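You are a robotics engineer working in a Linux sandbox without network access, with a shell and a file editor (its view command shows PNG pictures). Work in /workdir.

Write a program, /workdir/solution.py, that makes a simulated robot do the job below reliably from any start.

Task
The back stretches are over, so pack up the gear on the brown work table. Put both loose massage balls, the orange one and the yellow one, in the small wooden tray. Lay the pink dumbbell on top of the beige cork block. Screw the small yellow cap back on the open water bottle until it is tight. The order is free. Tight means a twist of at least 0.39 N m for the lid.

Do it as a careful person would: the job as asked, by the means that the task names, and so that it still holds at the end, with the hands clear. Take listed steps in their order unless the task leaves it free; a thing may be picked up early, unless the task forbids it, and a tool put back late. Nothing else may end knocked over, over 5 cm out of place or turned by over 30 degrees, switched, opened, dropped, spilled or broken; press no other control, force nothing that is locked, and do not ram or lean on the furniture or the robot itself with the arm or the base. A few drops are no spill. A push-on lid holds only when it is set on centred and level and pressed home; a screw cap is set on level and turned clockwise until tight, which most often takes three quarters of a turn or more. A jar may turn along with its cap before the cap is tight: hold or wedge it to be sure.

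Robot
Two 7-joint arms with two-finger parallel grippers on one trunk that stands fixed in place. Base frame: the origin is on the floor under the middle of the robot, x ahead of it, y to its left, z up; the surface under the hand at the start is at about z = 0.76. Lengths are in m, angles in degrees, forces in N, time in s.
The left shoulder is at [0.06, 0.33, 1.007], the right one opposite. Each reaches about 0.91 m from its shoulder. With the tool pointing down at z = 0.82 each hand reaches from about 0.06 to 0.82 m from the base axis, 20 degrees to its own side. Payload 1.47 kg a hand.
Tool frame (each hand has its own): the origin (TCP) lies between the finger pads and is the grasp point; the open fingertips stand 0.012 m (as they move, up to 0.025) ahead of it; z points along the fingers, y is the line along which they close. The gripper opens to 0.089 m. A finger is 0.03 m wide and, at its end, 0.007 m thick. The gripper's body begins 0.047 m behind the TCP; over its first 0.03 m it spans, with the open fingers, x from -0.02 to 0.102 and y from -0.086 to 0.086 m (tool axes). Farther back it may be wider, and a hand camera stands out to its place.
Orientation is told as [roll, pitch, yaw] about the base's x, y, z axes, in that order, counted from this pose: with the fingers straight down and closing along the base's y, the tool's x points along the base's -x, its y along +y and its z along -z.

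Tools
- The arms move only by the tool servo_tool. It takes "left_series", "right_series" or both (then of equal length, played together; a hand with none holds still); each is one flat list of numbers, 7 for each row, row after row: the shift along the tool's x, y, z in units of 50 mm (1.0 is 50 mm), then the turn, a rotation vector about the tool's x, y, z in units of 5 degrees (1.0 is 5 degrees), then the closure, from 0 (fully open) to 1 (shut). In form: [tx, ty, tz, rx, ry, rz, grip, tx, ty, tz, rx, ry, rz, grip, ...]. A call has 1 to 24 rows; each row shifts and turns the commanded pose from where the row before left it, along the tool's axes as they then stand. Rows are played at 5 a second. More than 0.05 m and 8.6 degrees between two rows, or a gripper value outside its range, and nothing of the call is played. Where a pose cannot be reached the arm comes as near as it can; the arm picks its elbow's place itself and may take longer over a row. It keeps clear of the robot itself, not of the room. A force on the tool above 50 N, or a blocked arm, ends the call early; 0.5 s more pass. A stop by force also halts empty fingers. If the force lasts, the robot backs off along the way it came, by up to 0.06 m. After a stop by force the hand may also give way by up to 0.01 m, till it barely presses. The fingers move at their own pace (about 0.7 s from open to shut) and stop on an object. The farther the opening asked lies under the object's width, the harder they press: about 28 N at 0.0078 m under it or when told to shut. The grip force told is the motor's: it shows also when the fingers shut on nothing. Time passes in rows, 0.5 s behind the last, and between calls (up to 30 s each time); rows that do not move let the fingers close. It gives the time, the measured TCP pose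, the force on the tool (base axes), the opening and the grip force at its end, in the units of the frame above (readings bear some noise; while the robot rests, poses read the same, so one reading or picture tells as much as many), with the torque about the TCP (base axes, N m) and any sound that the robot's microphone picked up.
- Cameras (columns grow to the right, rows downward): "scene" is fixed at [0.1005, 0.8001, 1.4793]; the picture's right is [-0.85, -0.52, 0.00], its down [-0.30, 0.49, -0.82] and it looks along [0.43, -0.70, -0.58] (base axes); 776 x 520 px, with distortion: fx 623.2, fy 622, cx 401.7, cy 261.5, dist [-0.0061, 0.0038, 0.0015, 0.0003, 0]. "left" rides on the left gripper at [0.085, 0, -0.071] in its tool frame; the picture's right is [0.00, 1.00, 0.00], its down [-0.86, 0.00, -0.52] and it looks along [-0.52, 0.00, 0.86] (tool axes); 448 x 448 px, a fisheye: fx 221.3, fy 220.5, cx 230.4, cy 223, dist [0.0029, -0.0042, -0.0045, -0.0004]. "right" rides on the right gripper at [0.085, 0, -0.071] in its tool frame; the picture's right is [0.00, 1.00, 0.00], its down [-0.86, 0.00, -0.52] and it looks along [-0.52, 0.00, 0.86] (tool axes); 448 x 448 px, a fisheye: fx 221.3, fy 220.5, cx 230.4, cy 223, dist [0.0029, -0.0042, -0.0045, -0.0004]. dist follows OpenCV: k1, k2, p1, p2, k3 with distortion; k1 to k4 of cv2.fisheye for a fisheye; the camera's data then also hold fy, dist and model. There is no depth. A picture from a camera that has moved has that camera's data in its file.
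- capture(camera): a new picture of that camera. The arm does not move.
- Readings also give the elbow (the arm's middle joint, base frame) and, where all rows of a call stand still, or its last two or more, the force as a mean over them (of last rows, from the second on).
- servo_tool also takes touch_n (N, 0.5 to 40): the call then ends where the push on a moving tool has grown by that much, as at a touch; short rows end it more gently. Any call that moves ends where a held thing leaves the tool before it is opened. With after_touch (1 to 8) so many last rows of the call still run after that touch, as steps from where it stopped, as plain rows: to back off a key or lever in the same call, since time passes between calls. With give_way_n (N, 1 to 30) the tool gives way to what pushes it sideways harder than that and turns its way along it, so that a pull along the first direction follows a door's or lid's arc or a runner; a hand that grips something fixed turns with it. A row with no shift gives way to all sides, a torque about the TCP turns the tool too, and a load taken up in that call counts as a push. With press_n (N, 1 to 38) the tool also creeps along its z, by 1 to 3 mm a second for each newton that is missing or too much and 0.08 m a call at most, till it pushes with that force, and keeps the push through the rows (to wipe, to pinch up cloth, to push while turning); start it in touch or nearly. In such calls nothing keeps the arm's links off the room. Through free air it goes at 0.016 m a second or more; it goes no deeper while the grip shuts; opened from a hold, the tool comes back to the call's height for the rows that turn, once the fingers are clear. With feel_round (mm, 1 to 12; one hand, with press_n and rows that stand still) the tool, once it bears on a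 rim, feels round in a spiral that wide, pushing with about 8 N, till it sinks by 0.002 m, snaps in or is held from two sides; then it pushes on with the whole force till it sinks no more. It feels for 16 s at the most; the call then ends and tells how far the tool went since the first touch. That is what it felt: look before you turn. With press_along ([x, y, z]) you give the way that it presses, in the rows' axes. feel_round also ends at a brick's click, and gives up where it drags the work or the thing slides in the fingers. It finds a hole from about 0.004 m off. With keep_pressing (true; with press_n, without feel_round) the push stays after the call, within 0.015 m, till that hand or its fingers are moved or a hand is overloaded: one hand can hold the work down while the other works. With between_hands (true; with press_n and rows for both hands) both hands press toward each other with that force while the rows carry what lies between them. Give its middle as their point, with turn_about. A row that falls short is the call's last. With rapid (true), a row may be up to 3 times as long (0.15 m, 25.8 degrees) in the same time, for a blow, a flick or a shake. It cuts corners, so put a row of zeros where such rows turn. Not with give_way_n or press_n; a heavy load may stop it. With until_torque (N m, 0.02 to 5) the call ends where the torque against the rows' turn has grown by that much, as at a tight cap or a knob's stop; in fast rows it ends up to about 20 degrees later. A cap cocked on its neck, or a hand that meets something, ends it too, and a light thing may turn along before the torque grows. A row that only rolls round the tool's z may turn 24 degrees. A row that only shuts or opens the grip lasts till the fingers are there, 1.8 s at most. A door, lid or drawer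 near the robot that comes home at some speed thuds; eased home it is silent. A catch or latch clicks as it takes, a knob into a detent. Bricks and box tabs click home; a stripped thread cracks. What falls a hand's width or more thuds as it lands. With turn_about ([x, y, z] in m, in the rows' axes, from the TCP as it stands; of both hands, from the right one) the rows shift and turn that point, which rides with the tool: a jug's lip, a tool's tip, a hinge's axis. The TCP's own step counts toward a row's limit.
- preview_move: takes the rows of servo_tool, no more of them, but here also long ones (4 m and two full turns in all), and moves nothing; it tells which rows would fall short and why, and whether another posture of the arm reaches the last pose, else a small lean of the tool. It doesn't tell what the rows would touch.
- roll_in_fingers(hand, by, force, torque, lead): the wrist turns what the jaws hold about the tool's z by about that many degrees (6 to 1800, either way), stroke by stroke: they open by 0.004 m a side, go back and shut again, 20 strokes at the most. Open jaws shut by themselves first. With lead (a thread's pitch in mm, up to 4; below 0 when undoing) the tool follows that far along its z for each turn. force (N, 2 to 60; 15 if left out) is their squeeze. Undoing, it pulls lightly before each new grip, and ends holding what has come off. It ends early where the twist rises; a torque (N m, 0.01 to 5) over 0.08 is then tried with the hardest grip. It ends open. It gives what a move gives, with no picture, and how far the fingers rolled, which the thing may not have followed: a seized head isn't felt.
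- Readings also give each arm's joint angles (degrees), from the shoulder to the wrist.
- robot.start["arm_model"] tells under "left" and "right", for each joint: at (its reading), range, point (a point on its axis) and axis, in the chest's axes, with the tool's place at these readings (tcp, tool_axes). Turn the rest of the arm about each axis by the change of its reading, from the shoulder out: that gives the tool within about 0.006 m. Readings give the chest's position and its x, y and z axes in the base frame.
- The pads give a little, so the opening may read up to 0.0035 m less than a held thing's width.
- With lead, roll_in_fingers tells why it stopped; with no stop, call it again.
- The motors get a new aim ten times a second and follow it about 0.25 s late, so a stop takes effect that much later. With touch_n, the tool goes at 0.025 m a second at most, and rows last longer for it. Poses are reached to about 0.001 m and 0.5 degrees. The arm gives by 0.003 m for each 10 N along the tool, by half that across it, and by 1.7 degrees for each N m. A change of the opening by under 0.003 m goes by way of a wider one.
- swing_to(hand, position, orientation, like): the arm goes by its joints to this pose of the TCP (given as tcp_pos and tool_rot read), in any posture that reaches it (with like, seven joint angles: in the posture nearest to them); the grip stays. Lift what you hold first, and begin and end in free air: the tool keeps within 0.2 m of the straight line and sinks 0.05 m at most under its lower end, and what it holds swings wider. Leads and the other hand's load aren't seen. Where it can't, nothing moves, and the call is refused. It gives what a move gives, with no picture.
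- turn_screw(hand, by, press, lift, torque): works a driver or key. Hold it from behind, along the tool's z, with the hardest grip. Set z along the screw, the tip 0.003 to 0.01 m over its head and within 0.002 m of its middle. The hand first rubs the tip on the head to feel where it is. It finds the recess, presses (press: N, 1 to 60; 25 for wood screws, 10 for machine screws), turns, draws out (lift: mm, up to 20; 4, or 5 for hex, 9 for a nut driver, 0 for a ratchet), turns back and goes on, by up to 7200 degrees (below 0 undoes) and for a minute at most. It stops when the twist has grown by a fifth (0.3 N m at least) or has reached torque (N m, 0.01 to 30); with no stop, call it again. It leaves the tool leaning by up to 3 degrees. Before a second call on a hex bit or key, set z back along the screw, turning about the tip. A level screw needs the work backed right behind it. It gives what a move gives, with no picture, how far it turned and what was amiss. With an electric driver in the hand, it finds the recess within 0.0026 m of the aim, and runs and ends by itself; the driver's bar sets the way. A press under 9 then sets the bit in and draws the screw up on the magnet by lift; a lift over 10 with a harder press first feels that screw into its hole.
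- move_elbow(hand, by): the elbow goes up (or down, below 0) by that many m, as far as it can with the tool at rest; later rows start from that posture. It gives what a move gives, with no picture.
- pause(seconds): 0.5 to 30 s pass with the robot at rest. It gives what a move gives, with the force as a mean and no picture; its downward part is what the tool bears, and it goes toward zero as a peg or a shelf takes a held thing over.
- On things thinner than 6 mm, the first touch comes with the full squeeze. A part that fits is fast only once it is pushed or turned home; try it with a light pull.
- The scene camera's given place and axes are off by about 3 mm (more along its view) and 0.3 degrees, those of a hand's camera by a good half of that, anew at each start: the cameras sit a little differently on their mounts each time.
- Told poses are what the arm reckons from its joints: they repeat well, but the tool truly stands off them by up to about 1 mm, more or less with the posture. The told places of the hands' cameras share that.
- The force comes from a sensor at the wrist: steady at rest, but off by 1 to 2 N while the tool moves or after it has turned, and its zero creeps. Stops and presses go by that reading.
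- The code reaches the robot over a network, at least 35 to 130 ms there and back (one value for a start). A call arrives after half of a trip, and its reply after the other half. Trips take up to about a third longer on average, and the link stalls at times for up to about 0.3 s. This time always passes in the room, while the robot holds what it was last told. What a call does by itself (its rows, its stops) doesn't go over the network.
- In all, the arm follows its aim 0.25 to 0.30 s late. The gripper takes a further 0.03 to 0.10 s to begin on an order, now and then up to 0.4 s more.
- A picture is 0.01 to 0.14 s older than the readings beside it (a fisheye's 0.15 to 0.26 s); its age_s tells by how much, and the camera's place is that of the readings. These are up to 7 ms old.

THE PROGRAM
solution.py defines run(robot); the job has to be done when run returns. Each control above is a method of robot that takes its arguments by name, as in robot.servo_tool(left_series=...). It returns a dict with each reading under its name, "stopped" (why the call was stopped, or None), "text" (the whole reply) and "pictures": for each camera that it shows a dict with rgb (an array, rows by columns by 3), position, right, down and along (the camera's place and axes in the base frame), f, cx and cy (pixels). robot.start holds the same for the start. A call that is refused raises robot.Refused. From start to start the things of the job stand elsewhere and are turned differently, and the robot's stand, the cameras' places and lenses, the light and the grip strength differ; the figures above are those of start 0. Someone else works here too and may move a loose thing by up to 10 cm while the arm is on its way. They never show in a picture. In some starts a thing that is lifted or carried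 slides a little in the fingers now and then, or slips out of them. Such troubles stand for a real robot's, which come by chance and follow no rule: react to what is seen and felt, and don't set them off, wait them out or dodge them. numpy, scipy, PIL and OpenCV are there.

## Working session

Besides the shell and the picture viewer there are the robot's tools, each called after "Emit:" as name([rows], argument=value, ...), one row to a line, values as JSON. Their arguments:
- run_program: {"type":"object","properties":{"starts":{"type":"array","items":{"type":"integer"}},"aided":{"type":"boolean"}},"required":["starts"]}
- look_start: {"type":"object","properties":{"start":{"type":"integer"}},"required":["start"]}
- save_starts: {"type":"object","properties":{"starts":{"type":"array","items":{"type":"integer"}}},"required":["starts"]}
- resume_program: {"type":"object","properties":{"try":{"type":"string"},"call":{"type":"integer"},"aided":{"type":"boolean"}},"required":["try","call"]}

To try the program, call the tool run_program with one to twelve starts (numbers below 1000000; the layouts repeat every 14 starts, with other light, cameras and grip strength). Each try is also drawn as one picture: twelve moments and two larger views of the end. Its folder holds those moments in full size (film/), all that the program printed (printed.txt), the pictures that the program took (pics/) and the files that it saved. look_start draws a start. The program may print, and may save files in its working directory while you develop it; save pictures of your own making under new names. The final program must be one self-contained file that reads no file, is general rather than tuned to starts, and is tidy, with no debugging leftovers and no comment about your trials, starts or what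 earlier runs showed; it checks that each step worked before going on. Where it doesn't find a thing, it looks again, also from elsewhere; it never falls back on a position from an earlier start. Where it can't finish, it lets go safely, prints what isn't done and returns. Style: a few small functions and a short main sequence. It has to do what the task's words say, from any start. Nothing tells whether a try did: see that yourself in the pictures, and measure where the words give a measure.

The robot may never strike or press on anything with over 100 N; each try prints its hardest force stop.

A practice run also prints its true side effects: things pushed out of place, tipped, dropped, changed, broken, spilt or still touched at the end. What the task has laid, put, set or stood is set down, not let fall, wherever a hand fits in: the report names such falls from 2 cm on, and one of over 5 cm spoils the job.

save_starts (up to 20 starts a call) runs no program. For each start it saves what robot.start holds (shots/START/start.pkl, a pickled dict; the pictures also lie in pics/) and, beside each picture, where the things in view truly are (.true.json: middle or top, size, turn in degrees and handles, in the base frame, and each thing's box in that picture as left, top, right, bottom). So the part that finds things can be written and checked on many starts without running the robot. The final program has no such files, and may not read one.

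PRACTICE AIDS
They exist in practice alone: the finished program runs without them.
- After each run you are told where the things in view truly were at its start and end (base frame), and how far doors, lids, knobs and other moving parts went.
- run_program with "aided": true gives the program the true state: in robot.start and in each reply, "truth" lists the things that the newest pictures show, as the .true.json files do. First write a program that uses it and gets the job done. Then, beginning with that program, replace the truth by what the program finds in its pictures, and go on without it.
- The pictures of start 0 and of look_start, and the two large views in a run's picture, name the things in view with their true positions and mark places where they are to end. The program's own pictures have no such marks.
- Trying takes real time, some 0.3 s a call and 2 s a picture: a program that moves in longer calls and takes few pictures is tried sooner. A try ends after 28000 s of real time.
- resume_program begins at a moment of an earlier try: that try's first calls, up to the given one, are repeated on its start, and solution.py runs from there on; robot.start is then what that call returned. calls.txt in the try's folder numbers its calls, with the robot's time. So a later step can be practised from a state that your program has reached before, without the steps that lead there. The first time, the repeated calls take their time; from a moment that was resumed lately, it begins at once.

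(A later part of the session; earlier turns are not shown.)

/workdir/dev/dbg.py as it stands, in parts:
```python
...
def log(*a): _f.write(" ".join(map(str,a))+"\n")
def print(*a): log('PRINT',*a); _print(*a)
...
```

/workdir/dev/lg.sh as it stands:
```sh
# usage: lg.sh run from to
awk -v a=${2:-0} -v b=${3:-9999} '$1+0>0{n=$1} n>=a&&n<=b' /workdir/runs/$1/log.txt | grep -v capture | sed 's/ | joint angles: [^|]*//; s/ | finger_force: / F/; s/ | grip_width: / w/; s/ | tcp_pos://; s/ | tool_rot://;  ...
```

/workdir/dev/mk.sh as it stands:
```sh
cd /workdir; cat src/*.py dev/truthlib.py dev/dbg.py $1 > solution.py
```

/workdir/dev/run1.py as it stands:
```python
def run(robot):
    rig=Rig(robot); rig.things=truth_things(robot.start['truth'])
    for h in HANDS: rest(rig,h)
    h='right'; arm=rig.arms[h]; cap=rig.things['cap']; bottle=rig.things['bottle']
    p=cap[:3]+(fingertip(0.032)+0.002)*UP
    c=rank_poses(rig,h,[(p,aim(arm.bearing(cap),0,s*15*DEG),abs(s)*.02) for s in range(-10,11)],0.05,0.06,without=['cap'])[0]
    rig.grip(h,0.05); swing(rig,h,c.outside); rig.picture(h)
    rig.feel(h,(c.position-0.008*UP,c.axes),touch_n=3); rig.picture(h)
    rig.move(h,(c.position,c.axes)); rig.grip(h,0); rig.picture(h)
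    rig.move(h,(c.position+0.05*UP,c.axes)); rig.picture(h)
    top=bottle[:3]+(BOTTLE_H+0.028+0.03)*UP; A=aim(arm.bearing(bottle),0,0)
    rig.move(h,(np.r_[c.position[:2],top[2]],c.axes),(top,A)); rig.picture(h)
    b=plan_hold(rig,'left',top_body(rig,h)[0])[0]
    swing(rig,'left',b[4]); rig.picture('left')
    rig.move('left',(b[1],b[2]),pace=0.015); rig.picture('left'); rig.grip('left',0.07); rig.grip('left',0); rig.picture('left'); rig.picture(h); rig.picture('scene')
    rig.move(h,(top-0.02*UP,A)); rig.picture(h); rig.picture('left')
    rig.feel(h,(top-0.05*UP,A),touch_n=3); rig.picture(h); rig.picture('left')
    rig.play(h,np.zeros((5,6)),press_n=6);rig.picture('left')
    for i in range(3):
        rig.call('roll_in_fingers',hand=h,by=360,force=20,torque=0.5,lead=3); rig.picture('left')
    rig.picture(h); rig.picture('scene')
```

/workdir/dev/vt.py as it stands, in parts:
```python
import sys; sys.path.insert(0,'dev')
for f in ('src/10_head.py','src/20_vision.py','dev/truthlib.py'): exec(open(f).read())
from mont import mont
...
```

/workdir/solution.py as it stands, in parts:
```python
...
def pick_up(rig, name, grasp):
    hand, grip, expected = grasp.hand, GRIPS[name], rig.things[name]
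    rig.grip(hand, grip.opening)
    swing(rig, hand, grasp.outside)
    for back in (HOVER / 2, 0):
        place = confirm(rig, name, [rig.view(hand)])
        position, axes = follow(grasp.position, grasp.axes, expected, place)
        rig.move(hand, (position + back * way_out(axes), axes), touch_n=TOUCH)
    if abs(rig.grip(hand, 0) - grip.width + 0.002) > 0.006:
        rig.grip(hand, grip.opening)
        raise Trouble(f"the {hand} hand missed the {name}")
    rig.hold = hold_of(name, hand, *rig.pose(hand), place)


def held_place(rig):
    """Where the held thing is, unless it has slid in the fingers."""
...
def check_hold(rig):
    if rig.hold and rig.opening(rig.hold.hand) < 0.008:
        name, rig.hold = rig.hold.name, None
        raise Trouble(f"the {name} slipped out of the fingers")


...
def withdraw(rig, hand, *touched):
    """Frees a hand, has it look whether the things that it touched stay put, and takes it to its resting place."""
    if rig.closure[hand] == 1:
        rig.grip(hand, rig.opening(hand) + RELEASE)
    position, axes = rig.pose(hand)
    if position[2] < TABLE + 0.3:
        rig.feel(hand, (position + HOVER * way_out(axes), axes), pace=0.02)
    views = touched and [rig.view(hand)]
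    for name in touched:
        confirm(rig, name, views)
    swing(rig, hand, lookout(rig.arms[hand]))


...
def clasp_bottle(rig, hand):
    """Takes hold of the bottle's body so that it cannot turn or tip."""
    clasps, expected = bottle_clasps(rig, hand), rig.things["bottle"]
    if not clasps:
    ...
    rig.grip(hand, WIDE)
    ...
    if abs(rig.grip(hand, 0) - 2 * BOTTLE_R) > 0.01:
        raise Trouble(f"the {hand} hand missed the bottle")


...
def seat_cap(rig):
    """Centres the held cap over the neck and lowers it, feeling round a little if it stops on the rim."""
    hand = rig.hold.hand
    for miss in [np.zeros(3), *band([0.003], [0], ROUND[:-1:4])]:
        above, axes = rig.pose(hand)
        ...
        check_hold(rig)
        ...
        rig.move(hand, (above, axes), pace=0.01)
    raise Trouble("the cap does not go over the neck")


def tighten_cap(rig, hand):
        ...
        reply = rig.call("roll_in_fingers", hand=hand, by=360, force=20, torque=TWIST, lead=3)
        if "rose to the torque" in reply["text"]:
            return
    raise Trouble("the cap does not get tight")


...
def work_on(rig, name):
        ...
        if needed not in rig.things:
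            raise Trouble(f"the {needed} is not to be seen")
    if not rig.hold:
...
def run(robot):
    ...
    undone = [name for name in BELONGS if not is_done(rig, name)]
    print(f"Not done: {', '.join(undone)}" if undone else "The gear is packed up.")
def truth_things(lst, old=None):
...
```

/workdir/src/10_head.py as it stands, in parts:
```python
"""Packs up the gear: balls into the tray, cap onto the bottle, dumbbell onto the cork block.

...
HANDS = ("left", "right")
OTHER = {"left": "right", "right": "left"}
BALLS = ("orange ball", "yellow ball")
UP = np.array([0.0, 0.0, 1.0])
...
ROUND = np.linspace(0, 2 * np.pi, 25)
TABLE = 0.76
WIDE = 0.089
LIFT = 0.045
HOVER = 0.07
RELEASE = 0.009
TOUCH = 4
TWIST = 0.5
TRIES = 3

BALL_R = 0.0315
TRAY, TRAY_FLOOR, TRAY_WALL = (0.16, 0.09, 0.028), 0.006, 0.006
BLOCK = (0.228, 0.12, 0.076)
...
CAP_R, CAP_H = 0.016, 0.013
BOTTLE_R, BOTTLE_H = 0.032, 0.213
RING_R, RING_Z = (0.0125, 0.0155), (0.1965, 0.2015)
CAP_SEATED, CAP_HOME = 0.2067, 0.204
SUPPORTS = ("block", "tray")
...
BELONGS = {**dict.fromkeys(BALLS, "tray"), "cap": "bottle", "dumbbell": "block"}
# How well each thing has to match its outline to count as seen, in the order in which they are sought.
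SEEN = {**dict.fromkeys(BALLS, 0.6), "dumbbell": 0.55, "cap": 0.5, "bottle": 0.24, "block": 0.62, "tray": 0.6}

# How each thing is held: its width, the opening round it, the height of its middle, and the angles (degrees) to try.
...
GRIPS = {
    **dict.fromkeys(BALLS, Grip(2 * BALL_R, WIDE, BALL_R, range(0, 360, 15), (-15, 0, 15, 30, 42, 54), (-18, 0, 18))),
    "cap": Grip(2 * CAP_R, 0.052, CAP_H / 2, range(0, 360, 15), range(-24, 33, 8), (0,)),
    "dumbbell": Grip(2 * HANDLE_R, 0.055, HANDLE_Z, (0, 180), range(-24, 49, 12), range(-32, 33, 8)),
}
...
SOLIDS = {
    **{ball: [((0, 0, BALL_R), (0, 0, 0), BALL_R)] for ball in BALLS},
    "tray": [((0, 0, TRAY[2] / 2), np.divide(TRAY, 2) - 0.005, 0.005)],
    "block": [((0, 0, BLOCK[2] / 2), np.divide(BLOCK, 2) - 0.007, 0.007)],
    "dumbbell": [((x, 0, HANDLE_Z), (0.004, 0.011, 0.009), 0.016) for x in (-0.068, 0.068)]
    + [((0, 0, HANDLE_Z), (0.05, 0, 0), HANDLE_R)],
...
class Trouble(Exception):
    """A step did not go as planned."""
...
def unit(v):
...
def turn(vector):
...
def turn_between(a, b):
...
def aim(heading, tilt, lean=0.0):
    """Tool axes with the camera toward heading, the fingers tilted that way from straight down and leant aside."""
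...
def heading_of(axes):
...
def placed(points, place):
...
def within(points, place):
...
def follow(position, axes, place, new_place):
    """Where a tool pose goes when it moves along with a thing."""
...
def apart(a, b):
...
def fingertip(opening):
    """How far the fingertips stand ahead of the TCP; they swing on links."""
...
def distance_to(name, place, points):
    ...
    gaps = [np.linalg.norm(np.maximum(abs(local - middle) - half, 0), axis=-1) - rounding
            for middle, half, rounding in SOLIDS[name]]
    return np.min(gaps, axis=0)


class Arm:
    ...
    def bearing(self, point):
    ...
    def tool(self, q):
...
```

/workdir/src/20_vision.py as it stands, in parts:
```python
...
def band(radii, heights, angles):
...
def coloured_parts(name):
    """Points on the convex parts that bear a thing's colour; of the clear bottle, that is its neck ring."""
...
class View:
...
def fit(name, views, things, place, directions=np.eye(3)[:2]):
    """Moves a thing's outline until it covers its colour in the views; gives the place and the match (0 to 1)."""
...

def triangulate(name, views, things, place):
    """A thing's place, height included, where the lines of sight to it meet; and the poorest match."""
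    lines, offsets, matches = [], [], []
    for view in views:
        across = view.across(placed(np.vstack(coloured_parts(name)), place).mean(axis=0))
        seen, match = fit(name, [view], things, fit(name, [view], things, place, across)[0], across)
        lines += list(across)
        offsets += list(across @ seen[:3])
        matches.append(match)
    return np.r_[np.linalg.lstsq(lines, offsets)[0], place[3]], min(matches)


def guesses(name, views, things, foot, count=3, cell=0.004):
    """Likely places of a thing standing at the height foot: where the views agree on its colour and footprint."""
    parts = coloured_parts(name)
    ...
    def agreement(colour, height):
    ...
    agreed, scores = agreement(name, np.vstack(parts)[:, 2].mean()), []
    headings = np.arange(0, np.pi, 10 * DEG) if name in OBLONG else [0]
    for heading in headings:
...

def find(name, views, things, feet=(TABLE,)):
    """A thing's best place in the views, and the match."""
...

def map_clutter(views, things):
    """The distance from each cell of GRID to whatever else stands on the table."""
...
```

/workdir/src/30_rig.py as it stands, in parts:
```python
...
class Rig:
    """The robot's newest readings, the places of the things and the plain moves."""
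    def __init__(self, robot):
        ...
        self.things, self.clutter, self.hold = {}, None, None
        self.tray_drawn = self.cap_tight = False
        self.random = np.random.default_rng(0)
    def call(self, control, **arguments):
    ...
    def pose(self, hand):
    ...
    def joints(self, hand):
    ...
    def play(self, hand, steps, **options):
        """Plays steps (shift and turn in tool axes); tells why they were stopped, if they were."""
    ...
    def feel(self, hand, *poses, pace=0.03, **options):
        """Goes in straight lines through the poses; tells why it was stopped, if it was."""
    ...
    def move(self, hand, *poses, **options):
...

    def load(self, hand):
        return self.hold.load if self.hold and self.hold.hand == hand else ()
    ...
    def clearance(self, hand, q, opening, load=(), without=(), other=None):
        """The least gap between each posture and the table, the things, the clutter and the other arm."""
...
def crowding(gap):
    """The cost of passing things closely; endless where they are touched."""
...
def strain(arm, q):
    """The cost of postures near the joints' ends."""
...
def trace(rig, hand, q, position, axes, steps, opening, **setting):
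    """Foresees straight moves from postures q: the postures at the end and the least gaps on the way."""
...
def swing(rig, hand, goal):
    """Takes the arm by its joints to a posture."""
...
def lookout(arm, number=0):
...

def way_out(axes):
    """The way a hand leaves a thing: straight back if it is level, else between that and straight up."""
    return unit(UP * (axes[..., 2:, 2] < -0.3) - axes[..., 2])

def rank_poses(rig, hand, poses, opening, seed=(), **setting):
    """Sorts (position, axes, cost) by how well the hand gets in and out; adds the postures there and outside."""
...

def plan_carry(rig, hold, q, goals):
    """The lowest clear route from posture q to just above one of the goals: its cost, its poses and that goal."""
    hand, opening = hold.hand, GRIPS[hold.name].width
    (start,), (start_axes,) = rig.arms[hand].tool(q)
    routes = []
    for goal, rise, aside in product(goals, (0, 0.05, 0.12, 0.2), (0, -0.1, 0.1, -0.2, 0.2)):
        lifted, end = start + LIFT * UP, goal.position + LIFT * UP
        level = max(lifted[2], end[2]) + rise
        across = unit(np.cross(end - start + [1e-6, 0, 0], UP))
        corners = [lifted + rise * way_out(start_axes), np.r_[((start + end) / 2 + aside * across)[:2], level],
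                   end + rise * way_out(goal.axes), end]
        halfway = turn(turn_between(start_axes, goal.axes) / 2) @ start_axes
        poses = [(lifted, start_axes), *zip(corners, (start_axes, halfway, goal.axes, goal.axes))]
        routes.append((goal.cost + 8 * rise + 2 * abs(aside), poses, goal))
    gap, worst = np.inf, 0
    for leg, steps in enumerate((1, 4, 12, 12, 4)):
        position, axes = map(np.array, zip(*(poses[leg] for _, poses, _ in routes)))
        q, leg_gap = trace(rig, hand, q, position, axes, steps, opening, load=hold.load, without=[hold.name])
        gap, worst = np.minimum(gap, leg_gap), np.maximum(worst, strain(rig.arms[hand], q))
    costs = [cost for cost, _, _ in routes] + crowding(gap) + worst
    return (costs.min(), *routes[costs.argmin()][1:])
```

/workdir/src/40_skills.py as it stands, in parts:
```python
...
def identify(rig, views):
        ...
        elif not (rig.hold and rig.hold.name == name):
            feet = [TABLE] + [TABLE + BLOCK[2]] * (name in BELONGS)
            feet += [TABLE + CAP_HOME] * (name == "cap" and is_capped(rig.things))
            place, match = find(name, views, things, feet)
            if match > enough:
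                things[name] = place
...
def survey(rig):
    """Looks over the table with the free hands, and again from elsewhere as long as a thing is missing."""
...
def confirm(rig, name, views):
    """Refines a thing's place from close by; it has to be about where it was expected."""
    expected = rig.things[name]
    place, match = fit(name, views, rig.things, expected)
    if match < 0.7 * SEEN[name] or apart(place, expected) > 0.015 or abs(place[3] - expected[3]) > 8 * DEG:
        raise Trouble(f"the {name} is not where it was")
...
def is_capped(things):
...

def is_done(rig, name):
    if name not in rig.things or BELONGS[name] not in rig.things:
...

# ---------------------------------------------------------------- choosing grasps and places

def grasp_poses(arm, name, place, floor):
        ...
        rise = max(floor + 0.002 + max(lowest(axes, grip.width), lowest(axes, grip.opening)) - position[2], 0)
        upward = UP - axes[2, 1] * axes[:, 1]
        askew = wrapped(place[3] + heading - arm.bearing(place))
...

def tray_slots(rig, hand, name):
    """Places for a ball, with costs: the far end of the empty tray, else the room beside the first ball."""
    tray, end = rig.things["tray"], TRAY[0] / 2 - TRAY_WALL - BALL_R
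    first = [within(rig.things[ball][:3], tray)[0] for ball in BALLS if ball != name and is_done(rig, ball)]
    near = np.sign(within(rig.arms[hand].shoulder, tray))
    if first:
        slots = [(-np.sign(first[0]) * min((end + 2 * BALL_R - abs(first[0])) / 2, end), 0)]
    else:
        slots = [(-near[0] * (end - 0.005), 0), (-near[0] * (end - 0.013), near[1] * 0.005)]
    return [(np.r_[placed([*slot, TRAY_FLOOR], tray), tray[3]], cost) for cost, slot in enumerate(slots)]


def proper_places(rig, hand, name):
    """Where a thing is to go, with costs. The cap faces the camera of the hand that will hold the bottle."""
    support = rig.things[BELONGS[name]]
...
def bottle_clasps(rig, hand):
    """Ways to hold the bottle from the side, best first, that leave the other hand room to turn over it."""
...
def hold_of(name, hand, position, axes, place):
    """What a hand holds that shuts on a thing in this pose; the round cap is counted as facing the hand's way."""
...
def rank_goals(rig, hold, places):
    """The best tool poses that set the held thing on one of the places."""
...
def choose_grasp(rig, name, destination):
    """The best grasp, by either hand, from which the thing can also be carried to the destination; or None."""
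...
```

View /workdir/dev/m.png

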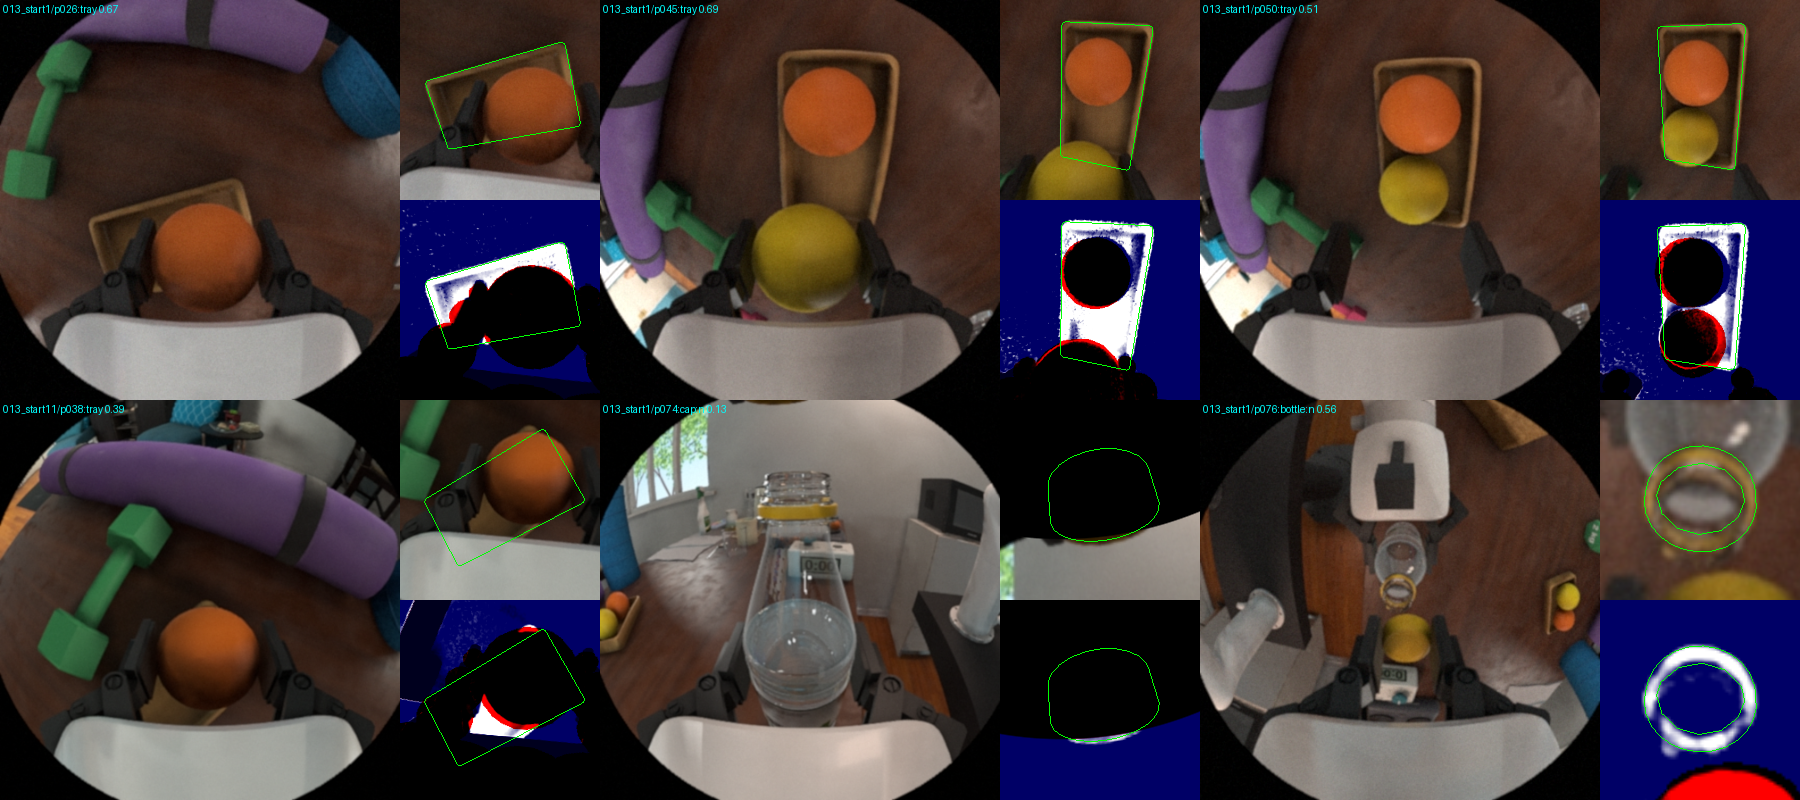

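```bash
cd /workdir; python3 - <<'E'
p='src/10_head.py'; s=open(p).read()
s=s.replace('''            for middle, half, rounding in SOLIDS[name]]
    return np.min(gaps, axis=0)''','''            for middle, half, rounding in SOLIDS[name]]
    if name == "tray":
        return np.maximum(gaps[0], (np.divide(TRAY[:2], 2) - TRAY_WALL - abs(local[..., :2])).min(axis=-1))
    return np.min(gaps, axis=0)''')
s=s.replace("TRIES = 3","TRIES = 5\nEASY_REACH, MOST_DRAWN = 0.862, 0.042")
s=s.replace("CAP_SEATED, CAP_HOME","BALL_PLAY = TRAY[0] / 2 - TRAY_WALL - BALL_R\nCAP_SEATED, CAP_HOME")
open(p,'w').write(s)

p='src/20_vision.py'; s=open(p).read()
s=s.replace('''    headings = np.arange(0, np.pi''','''    if name == "tray":
        agreed = np.max([agreed] + [agreement(ball, TRAY[2]) for ball in BALLS], axis=0)
    headings = np.arange(0, np.pi''')
a=s.index('def find('); b=s.index('def map_clutter')
s=s[:a]+'''def find(name, views, things, last_seen):
    """A thing's best place in the views, and the match; less evidence will do where it was last seen."""
    feet = [TABLE] + [TABLE + BLOCK[2]] * (name in BELONGS)
    found = [fit(name, views, things, guess) for foot in feet for guess in guesses(name, views, things, foot)]
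    if last_seen is not None:
        place, match = fit(name, views, things, last_seen)
        found.append((place, match * (FAMILIAR if apart(place, last_seen) < 0.015 else 1)))
    return max(found, key=lambda candidate: candidate[1])


'''+s[b:]
open(p,'w').write(s)
p='src/10_head.py'; s=open(p).read()
s=s.replace('''"block": 0.62, "tray": 0.6}
''','''"block": 0.62, "tray": 0.58}
FAMILIAR = 1.4
''')
open(p,'w').write(s)

p='src/30_rig.py'; s=open(p).read()
s=s.replace("self.tray_drawn = self.cap_tight = False","self.tray_drawn, self.cap_tight = 0.0, False")
s=s.replace('''    def load(self, hand):''','''    def held_place(self):
        """Where the held thing is, unless it has slid in the fingers."""
        hold = self.hold
        (position, axes), middle = self.pose(hold.hand), GRIPS[hold.name].height * UP
        foot = position + axes @ hold.axes.T @ (hold.place[:3] + middle - hold.position) - middle
        return np.r_[foot, hold.place[3] + heading_of(axes) - heading_of(hold.axes)]

    def load(self, hand):''')
a=s.index('def plan_carry')
s=s[:a]+'''def plan_carry(rig, hold, q, goals):
    """The lowest clear route from posture q to above a goal, by way of a pose from which the camera sees that."""
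    hand, opening = hold.hand, GRIPS[hold.name].width
    (start,), (start_axes,) = rig.arms[hand].tool(q)
    lifted, routes = np.maximum(start, [-np.inf, -np.inf, hold.position[2] + LIFT]), []
    for goal, rise, aside in product(goals, (0, 0.05, 0.12, 0.2), (0, -0.1, 0.1, -0.2, 0.2)):
        above = goal.position + LIFT * UP
        before = above - goal.axes[:, 2] * [0.14, 0.14, 0] * (hold.name in BALLS)
        level = max(lifted[2], above[2]) + rise
        across = unit(np.cross(before - start + [1e-6, 0, 0], UP))
        halfway = np.r_[((start + before) / 2 + aside * across)[:2], level]
        poses = [(lifted, start_axes), (lifted + rise * way_out(start_axes), start_axes),
                 (halfway, turn(turn_between(start_axes, goal.axes) / 2) @ start_axes),
                 (before + rise * way_out(goal.axes), goal.axes), (before, goal.axes), (above, goal.axes)]
        routes.append((goal.cost + 8 * rise + 2 * abs(aside), poses))
    gap, worst = np.inf, 0
    for leg, steps in enumerate((1, 4, 12, 12, 4, 3)):
        position, axes = map(np.array, zip(*(poses[leg] for _, poses in routes)))
        q, leg_gap = trace(rig, hand, q, position, axes, steps, opening, load=hold.load, without=[hold.name])
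        gap, worst = np.minimum(gap, leg_gap), np.maximum(worst, strain(rig.arms[hand], q))
    costs = [cost for cost, _ in routes] + crowding(gap) + worst
    return costs.min(), routes[costs.argmin()][1] if np.isfinite(costs.min()) else None
'''
open(p,'w').write(s)

p='src/40_skills.py'; s=open(p).read()
s=s.replace('''            feet = [TABLE] + [TABLE + BLOCK[2]] * (name in BELONGS)
            feet += [TABLE + CAP_HOME] * (name == "cap" and is_capped(rig.things))
            place, match = find(name, views, things, feet)
''','''            place, match = find(name, views, things, rig.things.get(name))
''')
s=s.replace('''    place, match = fit(name, views, rig.things, expected)
    if match < 0.7 * SEEN[name]''','''    place, match = fit(name, views, rig.things | ({rig.hold.name: rig.held_place()} if rig.hold else {}), expected)
    if match * FAMILIAR < SEEN[name]''')
a=s.index('def is_done'); b=s.index('# ---------------------------------------------------------------- choosing')
s=s[:a]+'''def balls_in_tray(things):
    """How far along the tray each ball in it lies."""
    spots = {ball: within(things[ball][:3], things["tray"]) for ball in BALLS if ball in things}
    return {ball: spot[0] for ball, spot in spots.items() if all(abs(spot) < (BALL_PLAY + 0.02, 0.025, TRAY[2]))}


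def is_done(rig, name):
    things = rig.things
    if name not in things or BELONGS[name] not in things:
        return False
    if name == "cap":
        return rig.cap_tight and is_capped(things)
    if name == "dumbbell":
        parts = within(placed([middle for middle, _, _ in SOLIDS[name]], things[name]), things["block"])
        return all(z > BLOCK[2] and abs(x) < BLOCK[0] / 2 - 0.02 and abs(y) < BLOCK[1] / 2 - 0.02 for x, y, z in parts)
    balls = balls_in_tray(things)
    return len(balls) == 2 or abs(balls.get(name, 0)) > 2 * BALL_R - BALL_PLAY  # the first must leave room


'''+s[b:]
s=s.replace("upward = UP - axes[2, 1] * axes[:, 1]","upward = UP if name in BALLS else UP - axes[2, 1] * axes[:, 1]")
a=s.index('def tray_slots'); b=s.index('def proper_places')
s=s[:a]+'''def tray_slots(rig, hand, name):
    """Places for a ball, with costs: the far end of the empty tray, else the room beside the first ball."""
    tray = rig.things["tray"]
    first = [along for ball, along in balls_in_tray(rig.things).items() if ball != name]
    near = np.sign(within(rig.arms[hand].shoulder, tray))
    if first:
        room = BALL_PLAY + abs(first[0]) - 2 * BALL_R
        slots = [(-np.sign(first[0]) * (BALL_PLAY - room / 2), 0)] if room > 0 else []
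    else:
        slots = [(-near[0] * (BALL_PLAY - 0.005 - short), near[1] * short / 2) for short in (0, 0.006, 0.012)]
    return [(np.r_[placed([*slot, TRAY_FLOOR], tray), tray[3]], cost) for cost, slot in enumerate(slots)]


'''+s[b:]
open(p,'w').write(s)
E
cat > src/50_actions.py <<'E'


# ---------------------------------------------------------------- picking and placing

def pick_up(rig, name):
    grasp = choose_grasp(rig, name, proper_places) or choose_grasp(rig, name, spare_places)
    if not grasp:
        raise Trouble(f"no hand can get at the {name}")
    hand, grip, expected = grasp.hand, GRIPS[name], rig.things[name]
    rig.grip(hand, grip.opening)
    swing(rig, hand, grasp.outside)
    for back in (HOVER / 2, 0):
        position, axes = follow(grasp.position, grasp.axes, expected, confirm(rig, name, [rig.view(hand)]))
        rig.move(hand, (position + back * way_out(axes), axes), touch_n=TOUCH)
    if abs(rig.grip(hand, 0) - grip.width) > 0.006:
        raise Trouble(f"the {hand} hand missed the {name}")
    rig.hold = hold_of(name, hand, *rig.pose(hand), rig.things.pop(name))


def check_hold(rig):
    if rig.hold and rig.opening(rig.hold.hand) < 0.008:
        name, rig.hold = rig.hold.name, None
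        raise Trouble(f"the {name} slipped out of the fingers")


def route_to(rig, destination):
    """Poses that bring the held thing to LIFT above its destination, or None."""
    goals = rank_goals(rig, rig.hold, destination(rig, rig.hold.hand, rig.hold.name))
    return plan_carry(rig, rig.hold, rig.joints(rig.hold.hand), goals)[1] if goals else None


def set_down(rig, above, axes, floor):
    """Lowers the held thing from LIFT above its place until it bears, and lets go."""
    name, hand = rig.hold.name, rig.hold.hand
    rig.move(hand, (above, axes))
    touched = rig.feel(hand, (above - (LIFT + 0.025) * UP, axes), touch_n=TOUCH + 6 * (name == "dumbbell"))
    check_hold(rig)
    place = rig.held_place()
    if not touched or place[2] > floor + 0.025:
        rig.move(hand, (above, axes))
        raise Trouble(f"the {name} does not come to rest where it should")
    rig.things[name], rig.hold = np.r_[place[:2], floor, place[3]], None
    withdraw(rig, hand, name, *[BELONGS[name]] * (floor > TABLE))


def withdraw(rig, hand, *touched):
    """Frees a hand, has it look whether the things that it touched stay put, and takes it to its resting place."""
    position, axes = rig.pose(hand)
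    if rig.closure[hand] == 1:
        rig.grip(hand, WIDE if is_level(axes) else rig.opening(hand) + RELEASE)
    if rig.clearance(hand, rig.joints(hand), rig.opening(hand))[0] < 0.02:
        rig.feel(hand, (position + HOVER * way_out(axes), axes), pace=0.02)
    views = [rig.view(hand)] if touched else []
    for name in touched:
        confirm(rig, name, views)
    swing(rig, hand, lookout(rig.arms[hand]))


def put_away(rig, route):
    """Takes the held ball or dumbbell to the tray or block, with a last look at that on arriving."""
    hand, support = rig.hold.hand, BELONGS[rig.hold.name]
    expected = rig.things[support]
    rig.move(hand, *route[:-1])
    above, axes = follow(*route[-1], expected, confirm(rig, support, [rig.view(hand)]))
    set_down(rig, above, axes, TABLE + (TRAY_FLOOR if support == "tray" else BLOCK[2]))


def lay_aside(rig):
    """Sets the held thing on a free part of the table, or else back where it was."""
    route = route_to(rig, spare_places) or [(rig.hold.position + LIFT * UP, rig.hold.axes)]
    rig.move(rig.hold.hand, *route)
    set_down(rig, *route[-1], TABLE)


def draw_tray_nearer(rig):
    """If the tray's far end is hardly in reach, hooks its near wall with shut fingers and slides it a little."""
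    expected = rig.things["tray"]
    hand = min(HANDS, key=lambda hand: apart(rig.arms[hand].shoulder, expected))
    arm, walls = rig.arms[hand], np.vstack([np.eye(3)[:2], -np.eye(3)[:2]])
    far_end = max(apart(arm.shoulder, placed([way * BALL_PLAY, 0, 0], expected)) for way in (-1, 1))
    length = min(1.3 * (far_end - EASY_REACH), MOST_DRAWN - rig.tray_drawn)
    if length < 0.01 or balls_in_tray(rig.things):
        return
    wall = walls[np.argmax(walls @ within(arm.shoulder, expected))]
    tip = placed(wall * (np.divide(TRAY, 2) - 0.032) + 0.024 * UP, expected)
    slants = {tilt: aim(arm.bearing(tip), tilt) for tilt in np.radians([30, 36, 42, 48])}
    poses = [(tip - fingertip(0) * axes[:, 2], axes, tilt) for tilt, axes in slants.items()]
    for hook in rank_poses(rig, hand, poses, 0.0, without=["tray"])[:1]:
        rig.grip(hand, 0.002)
        swing(rig, hand, hook.outside)
        place = confirm(rig, "tray", [rig.view(hand)])
        position, axes = follow(hook.position, hook.axes, expected, place)
        pull = length * turn(place[3] * UP) @ wall
        rig.move(hand, (position + 0.02 * UP, axes), (position, axes), touch_n=TOUCH)
        rig.things["tray"], rig.tray_drawn = place + [*pull, 0], rig.tray_drawn + length
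        rig.move(hand, (position + pull, axes), touch_n=3 * TOUCH)
        rig.move(hand, (position + 0.9 * pull + 0.02 * UP, axes))
        withdraw(rig, hand, "tray")


# ---------------------------------------------------------------- the cap

def clasp_bottle(rig, hand, look):
    """Takes hold of the bottle's body so that it cannot turn or tip."""
    clasps, expected = bottle_clasps(rig, hand), rig.things["bottle"]
    if not clasps:
        raise Trouble(f"the {hand} hand cannot get round the bottle")
    rig.grip(hand, WIDE)
    swing(rig, hand, clasps[0].outside)
    place = confirm(rig, "bottle", [rig.view(camera, mask_robot=False) for camera in HANDS]) if look else expected
    rig.move(hand, follow(clasps[0].position, clasps[0].axes, expected, place), pace=0.01)
    rig.grip(hand, 2 * BOTTLE_R + 0.006)
    if abs(rig.grip(hand, 0) - 2 * BOTTLE_R) > 0.01:
        raise Trouble(f"the {hand} hand missed the bottle")


def seat_cap(rig):
    """Centres the held cap over the neck and lowers it, feeling round a little if it stops on the rim.

    Both hands' cameras measure the cap against the neck ring, so that their own errors cancel out."""
    hand = rig.hold.hand
    ring = triangulate("bottle", neck_views(rig), {"cap": rig.held_place()}, rig.things["bottle"])
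    position, axes = rig.pose(hand)
    above = position + (ring - rig.held_place())[:3] + (CAP_SEATED + 0.02) * UP
    for miss in [np.zeros(3), *band([0.003], [0], ROUND[:-1:4])]:
        rig.move(hand, (above, axes), pace=0.01)
        cap = triangulate("cap", neck_views(rig), {"bottle": ring}, rig.held_place())
        seated = rig.pose(hand)[0] + (ring - cap)[:3] + CAP_SEATED * UP + miss
        rig.move(hand, (seated + 0.012 * UP, axes), pace=0.01)
        rig.feel(hand, (seated + 0.01 * UP, axes), (seated - 0.008 * UP, axes), pace=0.003, touch_n=TOUCH)
        check_hold(rig)
        log('SEAT', (rig.pose(hand)[0] - seated) * 1000)
        if rig.pose(hand)[0][2] < seated[2] + 0.0025:
            rig.play(hand, np.zeros((5, 6)), press_n=6)
            return
    raise Trouble("the cap does not go over the neck")


def neck_views(rig):
    return [rig.view(hand, mask_robot=False) for hand in HANDS]


def cap_height(rig, view):
    """How high the cap sits over the bottle's foot, by a view from the side."""
    cap, bottle = (fit(name, [view], rig.things, rig.things[name], view.across(rig.things["cap"][:3]))[0]
                   for name in ("cap", "bottle"))
    return cap[2] - bottle[2]


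def tighten_cap(rig):
    """Lets the seated cap settle, takes it upright and turns it until the twist is reached and it is seen home."""
    hand = rig.hold.hand
    rig.things["cap"], rig.hold = np.r_[rig.things["bottle"][:2], TABLE + CAP_HOME, 0], None
    rig.grip(hand, 2 * CAP_R + 0.014)
    position = rig.things["cap"][:3] + (fingertip(2 * CAP_R) + 0.004) * UP
    rig.move(hand, (position, aim(heading_of(rig.pose(hand)[1]), 0)))
    log('HEIGHT', cap_height(rig, rig.view(OTHER[hand], mask_robot=False)))
    for _ in range(3):
        reply = rig.call("roll_in_fingers", hand=hand, by=360, force=20, torque=TWIST, lead=3)
        if "rose to the torque" in reply["text"]:
            break
    else:
        raise Trouble("the cap does not get tight")
    log('HEIGHT', h := cap_height(rig, rig.view(OTHER[hand], mask_robot=False)))
    if h > CAP_HOME + 0.002:
        raise Trouble("the cap is stuck before it is home")
    rig.cap_tight = True


def take_cap_off(rig):
    """Undoes a cap that went on badly, to seat it anew."""
    hand = rig.hold.hand
    rig.call("roll_in_fingers", hand=hand, by=-540, force=20, torque=2 * TWIST, lead=-3)
    position, axes = rig.pose(hand)
    if rig.opening(hand) > 2 * CAP_R + 0.004:
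        rig.things["cap"], rig.hold = rig.hold.place, None
        raise Trouble("the cap does not come off again")
    rig.move(hand, (position + LIFT * UP, rig.hold.axes), touch_n=2 * TOUCH)


def screw_on_cap(rig, route):
    hand, on_neck = rig.hold.hand, is_capped({"cap": rig.hold.place})
    if not on_neck:
        rig.move(hand, *route)
        confirm(rig, "bottle", [rig.view(hand, mask_robot=False)])
    clasp_bottle(rig, OTHER[hand], look=not on_neck)
    if on_neck:
        take_cap_off(rig)
    seat_cap(rig)
    tighten_cap(rig)
    withdraw(rig, hand)
    withdraw(rig, OTHER[hand])


# ---------------------------------------------------------------- the job

def work_on(rig, name):
    """Brings a thing where it belongs, or else to where it can be taken up better."""
    for needed in [BELONGS[name]] + [name] * (not rig.hold):
        if needed not in rig.things:
            raise Trouble(f"the {needed} is not to be seen")
    if not rig.hold:
        if name in BALLS:
            draw_tray_nearer(rig)
        pick_up(rig, name)
    route = route_to(rig, proper_places)
    if not route:
        lay_aside(rig)
    elif name == "cap":
        screw_on_cap(rig, route)
    else:
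        put_away(rig, route)


def recover(rig, trouble):
    """Notes whether a thing is still held, takes the empty hands out of the way and looks over the table."""
    print(f"Looking again, since {trouble}.")
    rig.call("pause", seconds=1)
    with suppress(Trouble):
        check_hold(rig)
    for hand in sorted(HANDS, key=lambda hand: is_level(rig.pose(hand)[1])):
        if not rig.load(hand):
            with suppress(Trouble):
                withdraw(rig, hand)
    survey(rig)


def see_to(rig, name):
    """Tries a few times to finish one thing, and ends with empty hands."""
    for attempt in range(TRIES + 2):
        try:
            if attempt < TRIES and not is_done(rig, name):
                work_on(rig, name)
            elif rig.hold:
                lay_aside(rig)
        except Trouble as trouble:
            recover(rig, trouble)


def undone(rig):
    return [name for name in BELONGS if not is_done(rig, name)]


def run(robot):
    rig = Rig(robot)
    survey(rig)
    for _ in range(ROUNDS):
        for name in undone(rig):
            see_to(rig, name)
        survey(rig)
        if not undone(rig):
            print("The gear is packed up.")
            return
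    print(f"Not done: {', '.join(undone(rig))}.")
E
python3 - <<'E'
p='/workdir/src/20_vision.py'; s=open(p).read()
a=s.index('def triangulate'); b=s.index('def guesses')
s=s[:a]+'''def triangulate(name, views, things, place):
    """A thing's place, height included, where the lines of sight to it meet."""
    lines, offsets = [], []
    for view in views:
        across = view.across(placed(np.vstack(coloured_parts(name)), place).mean(axis=0))
        seen, match = fit(name, [view], things, fit(name, [view], things, place, across)[0], across)
        if match * FAMILIAR < SEEN[name]:
            raise Trouble(f"the {name} is not to be seen from both hands")
        lines += list(across)
        offsets += list(across @ seen[:3])
    return np.r_[np.linalg.lstsq(lines, offsets)[0], place[3]]


'''+s[b:]
open(p,'w').write(s)
p='/workdir/src/30_rig.py'; s=open(p).read()
s=s.replace('''def way_out(axes):''','''def is_level(axes):
    return axes[..., 2:, 2] > -0.3


def way_out(axes):''').replace("UP * (axes[..., 2:, 2] < -0.3) - axes","UP * ~is_level(axes) - axes")
open(p,'w').write(s)
E
sed -i 's/^TRIES = 5/TRIES, ROUNDS = 3, 1/' src/10_head.py; sh dev/mk.sh
```

```text
(no output)
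```

Emit:
run_program(starts=[1,11], aided=true)

```text
start 1: the program ran to its end; ended at 328 s after 234 calls; force stops 0; side effects: water bottle tipped; water bottle was pushed out of place; picture: runs/014_start1/film.png
truly, at the start (base frame, m): massage ball middle [0.543, -0.137, 0.791], turned 10.0 degrees; wooden tray middle [0.822, -0.168, 0.774], turned -60.0 degrees; massage ball middle [0.444, -0.289, 0.791], turned 7.0 degrees; dumbbell middle [0.806, 0.277, 0.785], turned -94.0 degrees; cork block middle [0.51, 0.219, 0.798], turned -45.0 degrees; water bottle middle [0.406, -0.105, 0.866], turned 35.0 degrees; lid middle [0.52, -0.27, 0.766], turned -90.0 degrees
truly, at the end (base frame, m): massage ball middle [0.842, -0.203, 0.797], turned 9.0 degrees; wooden tray middle [0.825, -0.174, 0.774], turned -60.0 degrees; massage ball middle [0.813, -0.138, 0.797], turned -53.0 degrees; dumbbell middle [0.509, 0.223, 0.861], turned -134.0 degrees; cork block middle [0.51, 0.219, 0.798], turned -45.0 degrees; water bottle middle [0.424, -0.167, 0.791], turned 114.0 degrees; timer dial middle [0.453, -0.478, 0.843], turned to 0.0 degrees (shut 0.0, open 240.0); timer start button middle [0.383, -0.478, 0.83], slid to -0.0 (shut 0.0, open 0.002); hold timer middle [0.42, -0.48, 0.795], turned 180.0 degrees; massager power button middle [0.48, -0.63, 0.821], slid to -0.0 (shut 0.0, open 0.002); right massage head middle [0.413, -0.675, 0.832], turned to 0.0 degrees (shut 0.0, open 360.0); left massage head middle [0.541, -0.675, 0.832], turned to -0.0 degrees (shut 0.0, open 360.0)
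truly, parts that move: timer dial turns from 0 (shut) to 240 (open) degrees: 0 at the start, 0 to 0 on the way, 0 at the end; timer start button slides from 0 (shut) to 2 (open) mm: -0 at the start, -0 to -0 on the way, -0 at the end; massager power button slides from 0 (shut) to 2 (open) mm: -0 at the start, -0 to -0 on the way, -0 at the end; right massage head turns from 0 (shut) to 360 (open) degrees: 0 at the start, 0 to 0 on the way, 0 at the end; left massage head turns from 0 (shut) to 360 (open) degrees: -0 at the start, -0 to -0 on the way, -0 at the end
Looking again, since the cap does not go over the neck.
Looking again, since the bottle is not where it was.
Not done: cap.

start 11: the program ran to its end; ended at 394 s after 262 calls; force stops 1, the hardest at 50 N; side effects: none; picture: runs/014_start11/film.png
truly, at the start (base frame, m): massage ball middle [0.517, -0.077, 0.791], turned -166.0 degrees; wooden tray middle [0.898, -0.049, 0.774], turned 161.0 degrees; massage ball middle [0.495, -0.291, 0.791], turned -96.0 degrees; dumbbell middle [0.684, -0.073, 0.785], turned -127.0 degrees; cork block middle [0.523, 0.098, 0.798], turned 169.0 degrees; water bottle middle [0.591, -0.341, 0.866], turned 46.0 degrees; timer start button middle [0.383, -0.428, 0.83], slid to -0.0 (shut 0.0, open 0.002); timer dial middle [0.453, -0.428, 0.843], turned to 0.0 degrees (shut 0.0, open 240.0); lid middle [0.52, -0.22, 0.766], turned -90.0 degrees
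truly, at the end (base frame, m): massage ball middle [0.894, -0.056, 0.797], turned 164.0 degrees; wooden tray middle [0.865, -0.043, 0.774], turned 158.0 degrees; massage ball middle [0.833, -0.028, 0.797], turned -98.0 degrees; dumbbell middle [0.66, -0.132, 0.785], turned -127.0 degrees; cork block middle [0.523, 0.098, 0.798], turned 169.0 degrees; water bottle middle [0.591, -0.337, 0.866], turned 46.0 degrees; timer dial middle [0.453, -0.428, 0.843], turned to 0.0 degrees (shut 0.0, open 240.0); timer start button middle [0.383, -0.428, 0.83], slid to -0.0 (shut 0.0, open 0.002); hold timer middle [0.42, -0.43, 0.795], turned -180.0 degrees; massager power button middle [0.48, -0.58, 0.821], slid to -0.0 (shut 0.0, open 0.002); right massage head middle [0.413, -0.625, 0.832], turned to 0.0 degrees (shut 0.0, open 360.0); left massage head middle [0.541, -0.625, 0.832], turned to -0.0 degrees (shut 0.0, open 360.0); back massager middle [0.48, -0.62, 0.79], turned 180.0 degrees; lid middle [0.523, -0.218, 0.776], turned -73.0 degrees
truly, parts that move: timer start button slides from 0 (shut) to 2 (open) mm: -0 at the start, -0 to -0 on the way, -0 at the end; timer dial turns from 0 (shut) to 240 (open) degrees: 0 at the start, 0 to 0 on the way, 0 at the end; left massage head turns from 0 (shut) to 360 (open) degrees: -0 at the start, -0 to -0 on the way, -0 at the end; massager power button slides from 0 (shut) to 2 (open) mm: -0 at the start, -0 to -0 on the way, -0 at the end; right massage head turns from 0 (shut) to 360 (open) degrees: 0 at the start, 0 to 0 on the way, 0 at the end
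Looking again, since the right hand did not arrive: it fell short.
Looking again, since the right hand did not arrive: it fell short.
Looking again, since the cap is not to be seen from both hands.
Looking again, since the right hand did not arrive: stopped in row 6 (right hand): the force on the tool passed its limit at 50 N (the readings are from after the stop); the commanded pose is now the measured one.
Looking again, since the block is not where it was.
Looking again, since the block is not where it was.
Looking again, since the block is not where it was.
Not done: cap, dumbbell.
```

```bash
cd /workdir; sed -i "s/| tr -s ' ' | cut -c1-330/| sed 's\/| mean force: [^]]*\\\\]\/\/; s\/; the commanded pose.*\/\/; s\/stopped in row\/row\/' | tr -s ' ' | cut -c1-260/" dev/lg.sh; sh dev/lg.sh 014_start1 62 95; grep -n 'SEAT\|PRINT\|HEIGHT' runs/014_start1/log.txt;  echo; grep -n 'SEAT\|PRINT\|HEIGHT' runs/014_start11/log.txt | cut -c1-100
```

```text
62 sv right {'touch_n': 4} 2 @97.8 [0.522,-0.2695,0.7867] [0.2,-0.4,-165.0] f [0.1,0.0,0.1] t [-0.01,0.02,0.03] w0.0525 F0.1
63 sv right 2 @99.2 [0.5221,-0.2694,0.7869] [0.3,-0.4,-165.0] f [-0.1,-0.2,0.1] t [0.03,0.01,0.01] w0.0312 F26.7
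64 sv right 20 @105.8 [0.4119,-0.105,1.0384] [0.3,-0.6,98.9] f [0.1,-0.3,0.1] t [0.03,0.03,0.0] w0.0312 F27.1
 FIT bottle [ 0.4059 -0.1082 0.76 0. ] 0.49 err [-0.1 -3.2 0. ] -0.0
67 sv left 2 @110.4 [0.4202,0.4001,1.16] [-0.1,25.9,168.4] f [-0.6,-1.6,1.0] t [0.26,-0.05,0.0] w0.0888 F0.1
68 swing_to left 0 @112.6 [0.41,0.0894,1.0157] [61.0,51.2,147.6] f [0.3,0.2,2.5] t [0.41,-0.12,-0.19] w0.0888 F0.1
69 swing_to left 0 @114.6 [0.3957,-0.0338,0.8823] [5.2,88.0,103.3] f [-0.9,0.3,2.5] t [0.42,-0.01,-0.03] w0.0888 F0.1
 FIT bottle [ 0.4062 -0.1081 0.76 0. ] 0.53 err [ 0.2 -3.1 0. ] -0.0
74 sv left 7 @118.9 [0.4048,-0.1038,0.8801] [-2.8,87.9,95.5] f [-0.6,0.5,2.6] t [0.45,0.0,-0.09] w0.0888 F0.1
75 sv left 2 @120.1 [0.4052,-0.1034,0.8802] [-2.7,87.9,95.6] f [-0.7,0.4,2.7] t [0.45,0.01,-0.07] w0.0699 F0.0
76 sv left 2 @121.8 [0.4055,-0.1031,0.8805] [-0.9,88.1,97.5] f [-0.5,0.8,3.0] t [0.46,0.04,-0.05] w0.0609 F26.6
 FIT bottle [ 0.4092 -0.1076 0.7592 0. ] 0.59 err [ 3.2 -2.6 -0.8] -0.0
 FIT bottle [ 0.4093 -0.1075 0.7592 0. ] 0.6 err [ 3.3 -2.5 -0.8] -0.0
 FIT bottle [ 0.4058 -0.1086 0.7598 0. ] 0.44 err [-0.2 -3.6 -0.2] -0.0
 FIT bottle [ 0.4058 -0.1086 0.7598 0. ] 0.44 err [-0.2 -3.6 -0.2] -0.0
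81 sv right 3 @125.4 [0.407,-0.1083,1.0132] [0.2,-0.6,99.0] f [0.0,-0.1,0.2] t [0.0,0.01,-0.01] w0.0312 F27.3
 FIT cap [ 0.4102 -0.1056 0.9934 -1.4154] 0.65 err [3.2 0.4 7.4] -0.0
 FIT cap [ 0.4102 -0.1056 0.9935 -1.4154] 0.65 err [3.2 0.4 7.5] -0.0
 FIT cap [ 0.4068 -0.1094 0.9853 -1.4154] 0.69 err [-0.2 -3.4 -0.7] -0.0
 FIT cap [ 0.4068 -0.1094 0.9853 -1.4154] 0.69 err [-0.2 -3.4 -0.7] -0.0
86 sv right 3 @128.9 [0.405,-0.0951,0.9998] [-0.2,-0.2,98.9] f [-1.1,-4.4,13.0] t [-0.21,0.17,0.02] w0.0312 F26.7
87 sv right {'touch_n': 4} 11 @129.9 [0.4053,-0.0947,0.9998] [0.1,-0.5,99.0] f [-0.4,0.1,0.7] t [-0.03,-0.02,0.0] w0.0312 F27.0| row 3 (right hand): TOUCH
SEAT [ 1.3536 0.3724 19.4092]
88 sv right 2 @130.9 [0.4068,-0.1083,1.0122] [0.8,-0.8,98.9] f [-0.1,0.3,0.0] t [-0.06,0.0,0.0] w0.0312 F26.8
 FIT cap [ 0.4097 -0.1049 0.9926 -1.4153] 0.67 err [3.7 1.1 6.6] -0.0
 FIT cap [ 0.4098 -0.1049 0.9926 -1.4153] 0.67 err [3.8 1.1 6.6] -0.0
 FIT cap [ 0.4061 -0.1087 0.9844 -1.4153] 0.69 err [ 0.1 -2.7 -1.6] -0.0
 FIT cap [ 0.4061 -0.1087 0.9844 -1.4153] 0.69 err [ 0.1 -2.7 -1.6] -0.0
93 sv right 3 @134.4 [0.4088,-0.095,0.9999] [0.0,-0.4,98.8] f [-2.4,-4.3,12.9] t [-0.16,0.22,0.02] w0.0312 F26.9
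94 sv right {'touch_n': 4} 11 @135.6 [0.4085,-0.0948,1.0] [-0.1,-0.4,98.9] f [-0.1,0.0,1.2] t [-0.04,0.02,0.01] w0.0312 F27.4| row 3 (right hand): TOUCH
SEAT [ 1.389 -0.0223 19.4893]
95 sv right 2 @136.6 [0.4076,-0.1082,1.0123] [0.5,-0.7,98.8] f [0.0,0.4,-0.2] t [-0.06,0.0,0.0] w0.0312 F27.2
95:SEAT [ 1.3536  0.3724 19.4092]
105:SEAT [ 1.389  -0.0223 19.4893]
115:SEAT [ 1.7064  0.0977 17.5186]
125:SEAT [ 1.6263  0.1288 18.1033]
135:SEAT [ 1.5099 -0.179  15.4863]
145:SEAT [ 1.3692 -0.2422 16.3276]
155:SEAT [ 0.6593  0.4472 11.8565]
156:PRINT Looking again, since the cap does not go over the neck.
193:PRINT Looking again, since the bottle is not where it was.
274:PRINT Not done: cap.

107:PRINT Looking again, since the right hand did not arrive: it fell short.
125:PRINT Looking again, since the right hand did not arrive: it fell short.
161:PRINT Looking again, since the cap is not to be seen from both hands.
179:PRINT Looking again, since the right hand did not arrive: stopped in row 6 (right hand): the for
214:PRINT Looking again, since the block is not where it was.
231:PRINT Looking again, since the block is not where it was.
248:PRINT Looking again, since the block is not where it was.
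287:PRINT Not done: cap, dumbbell.
```

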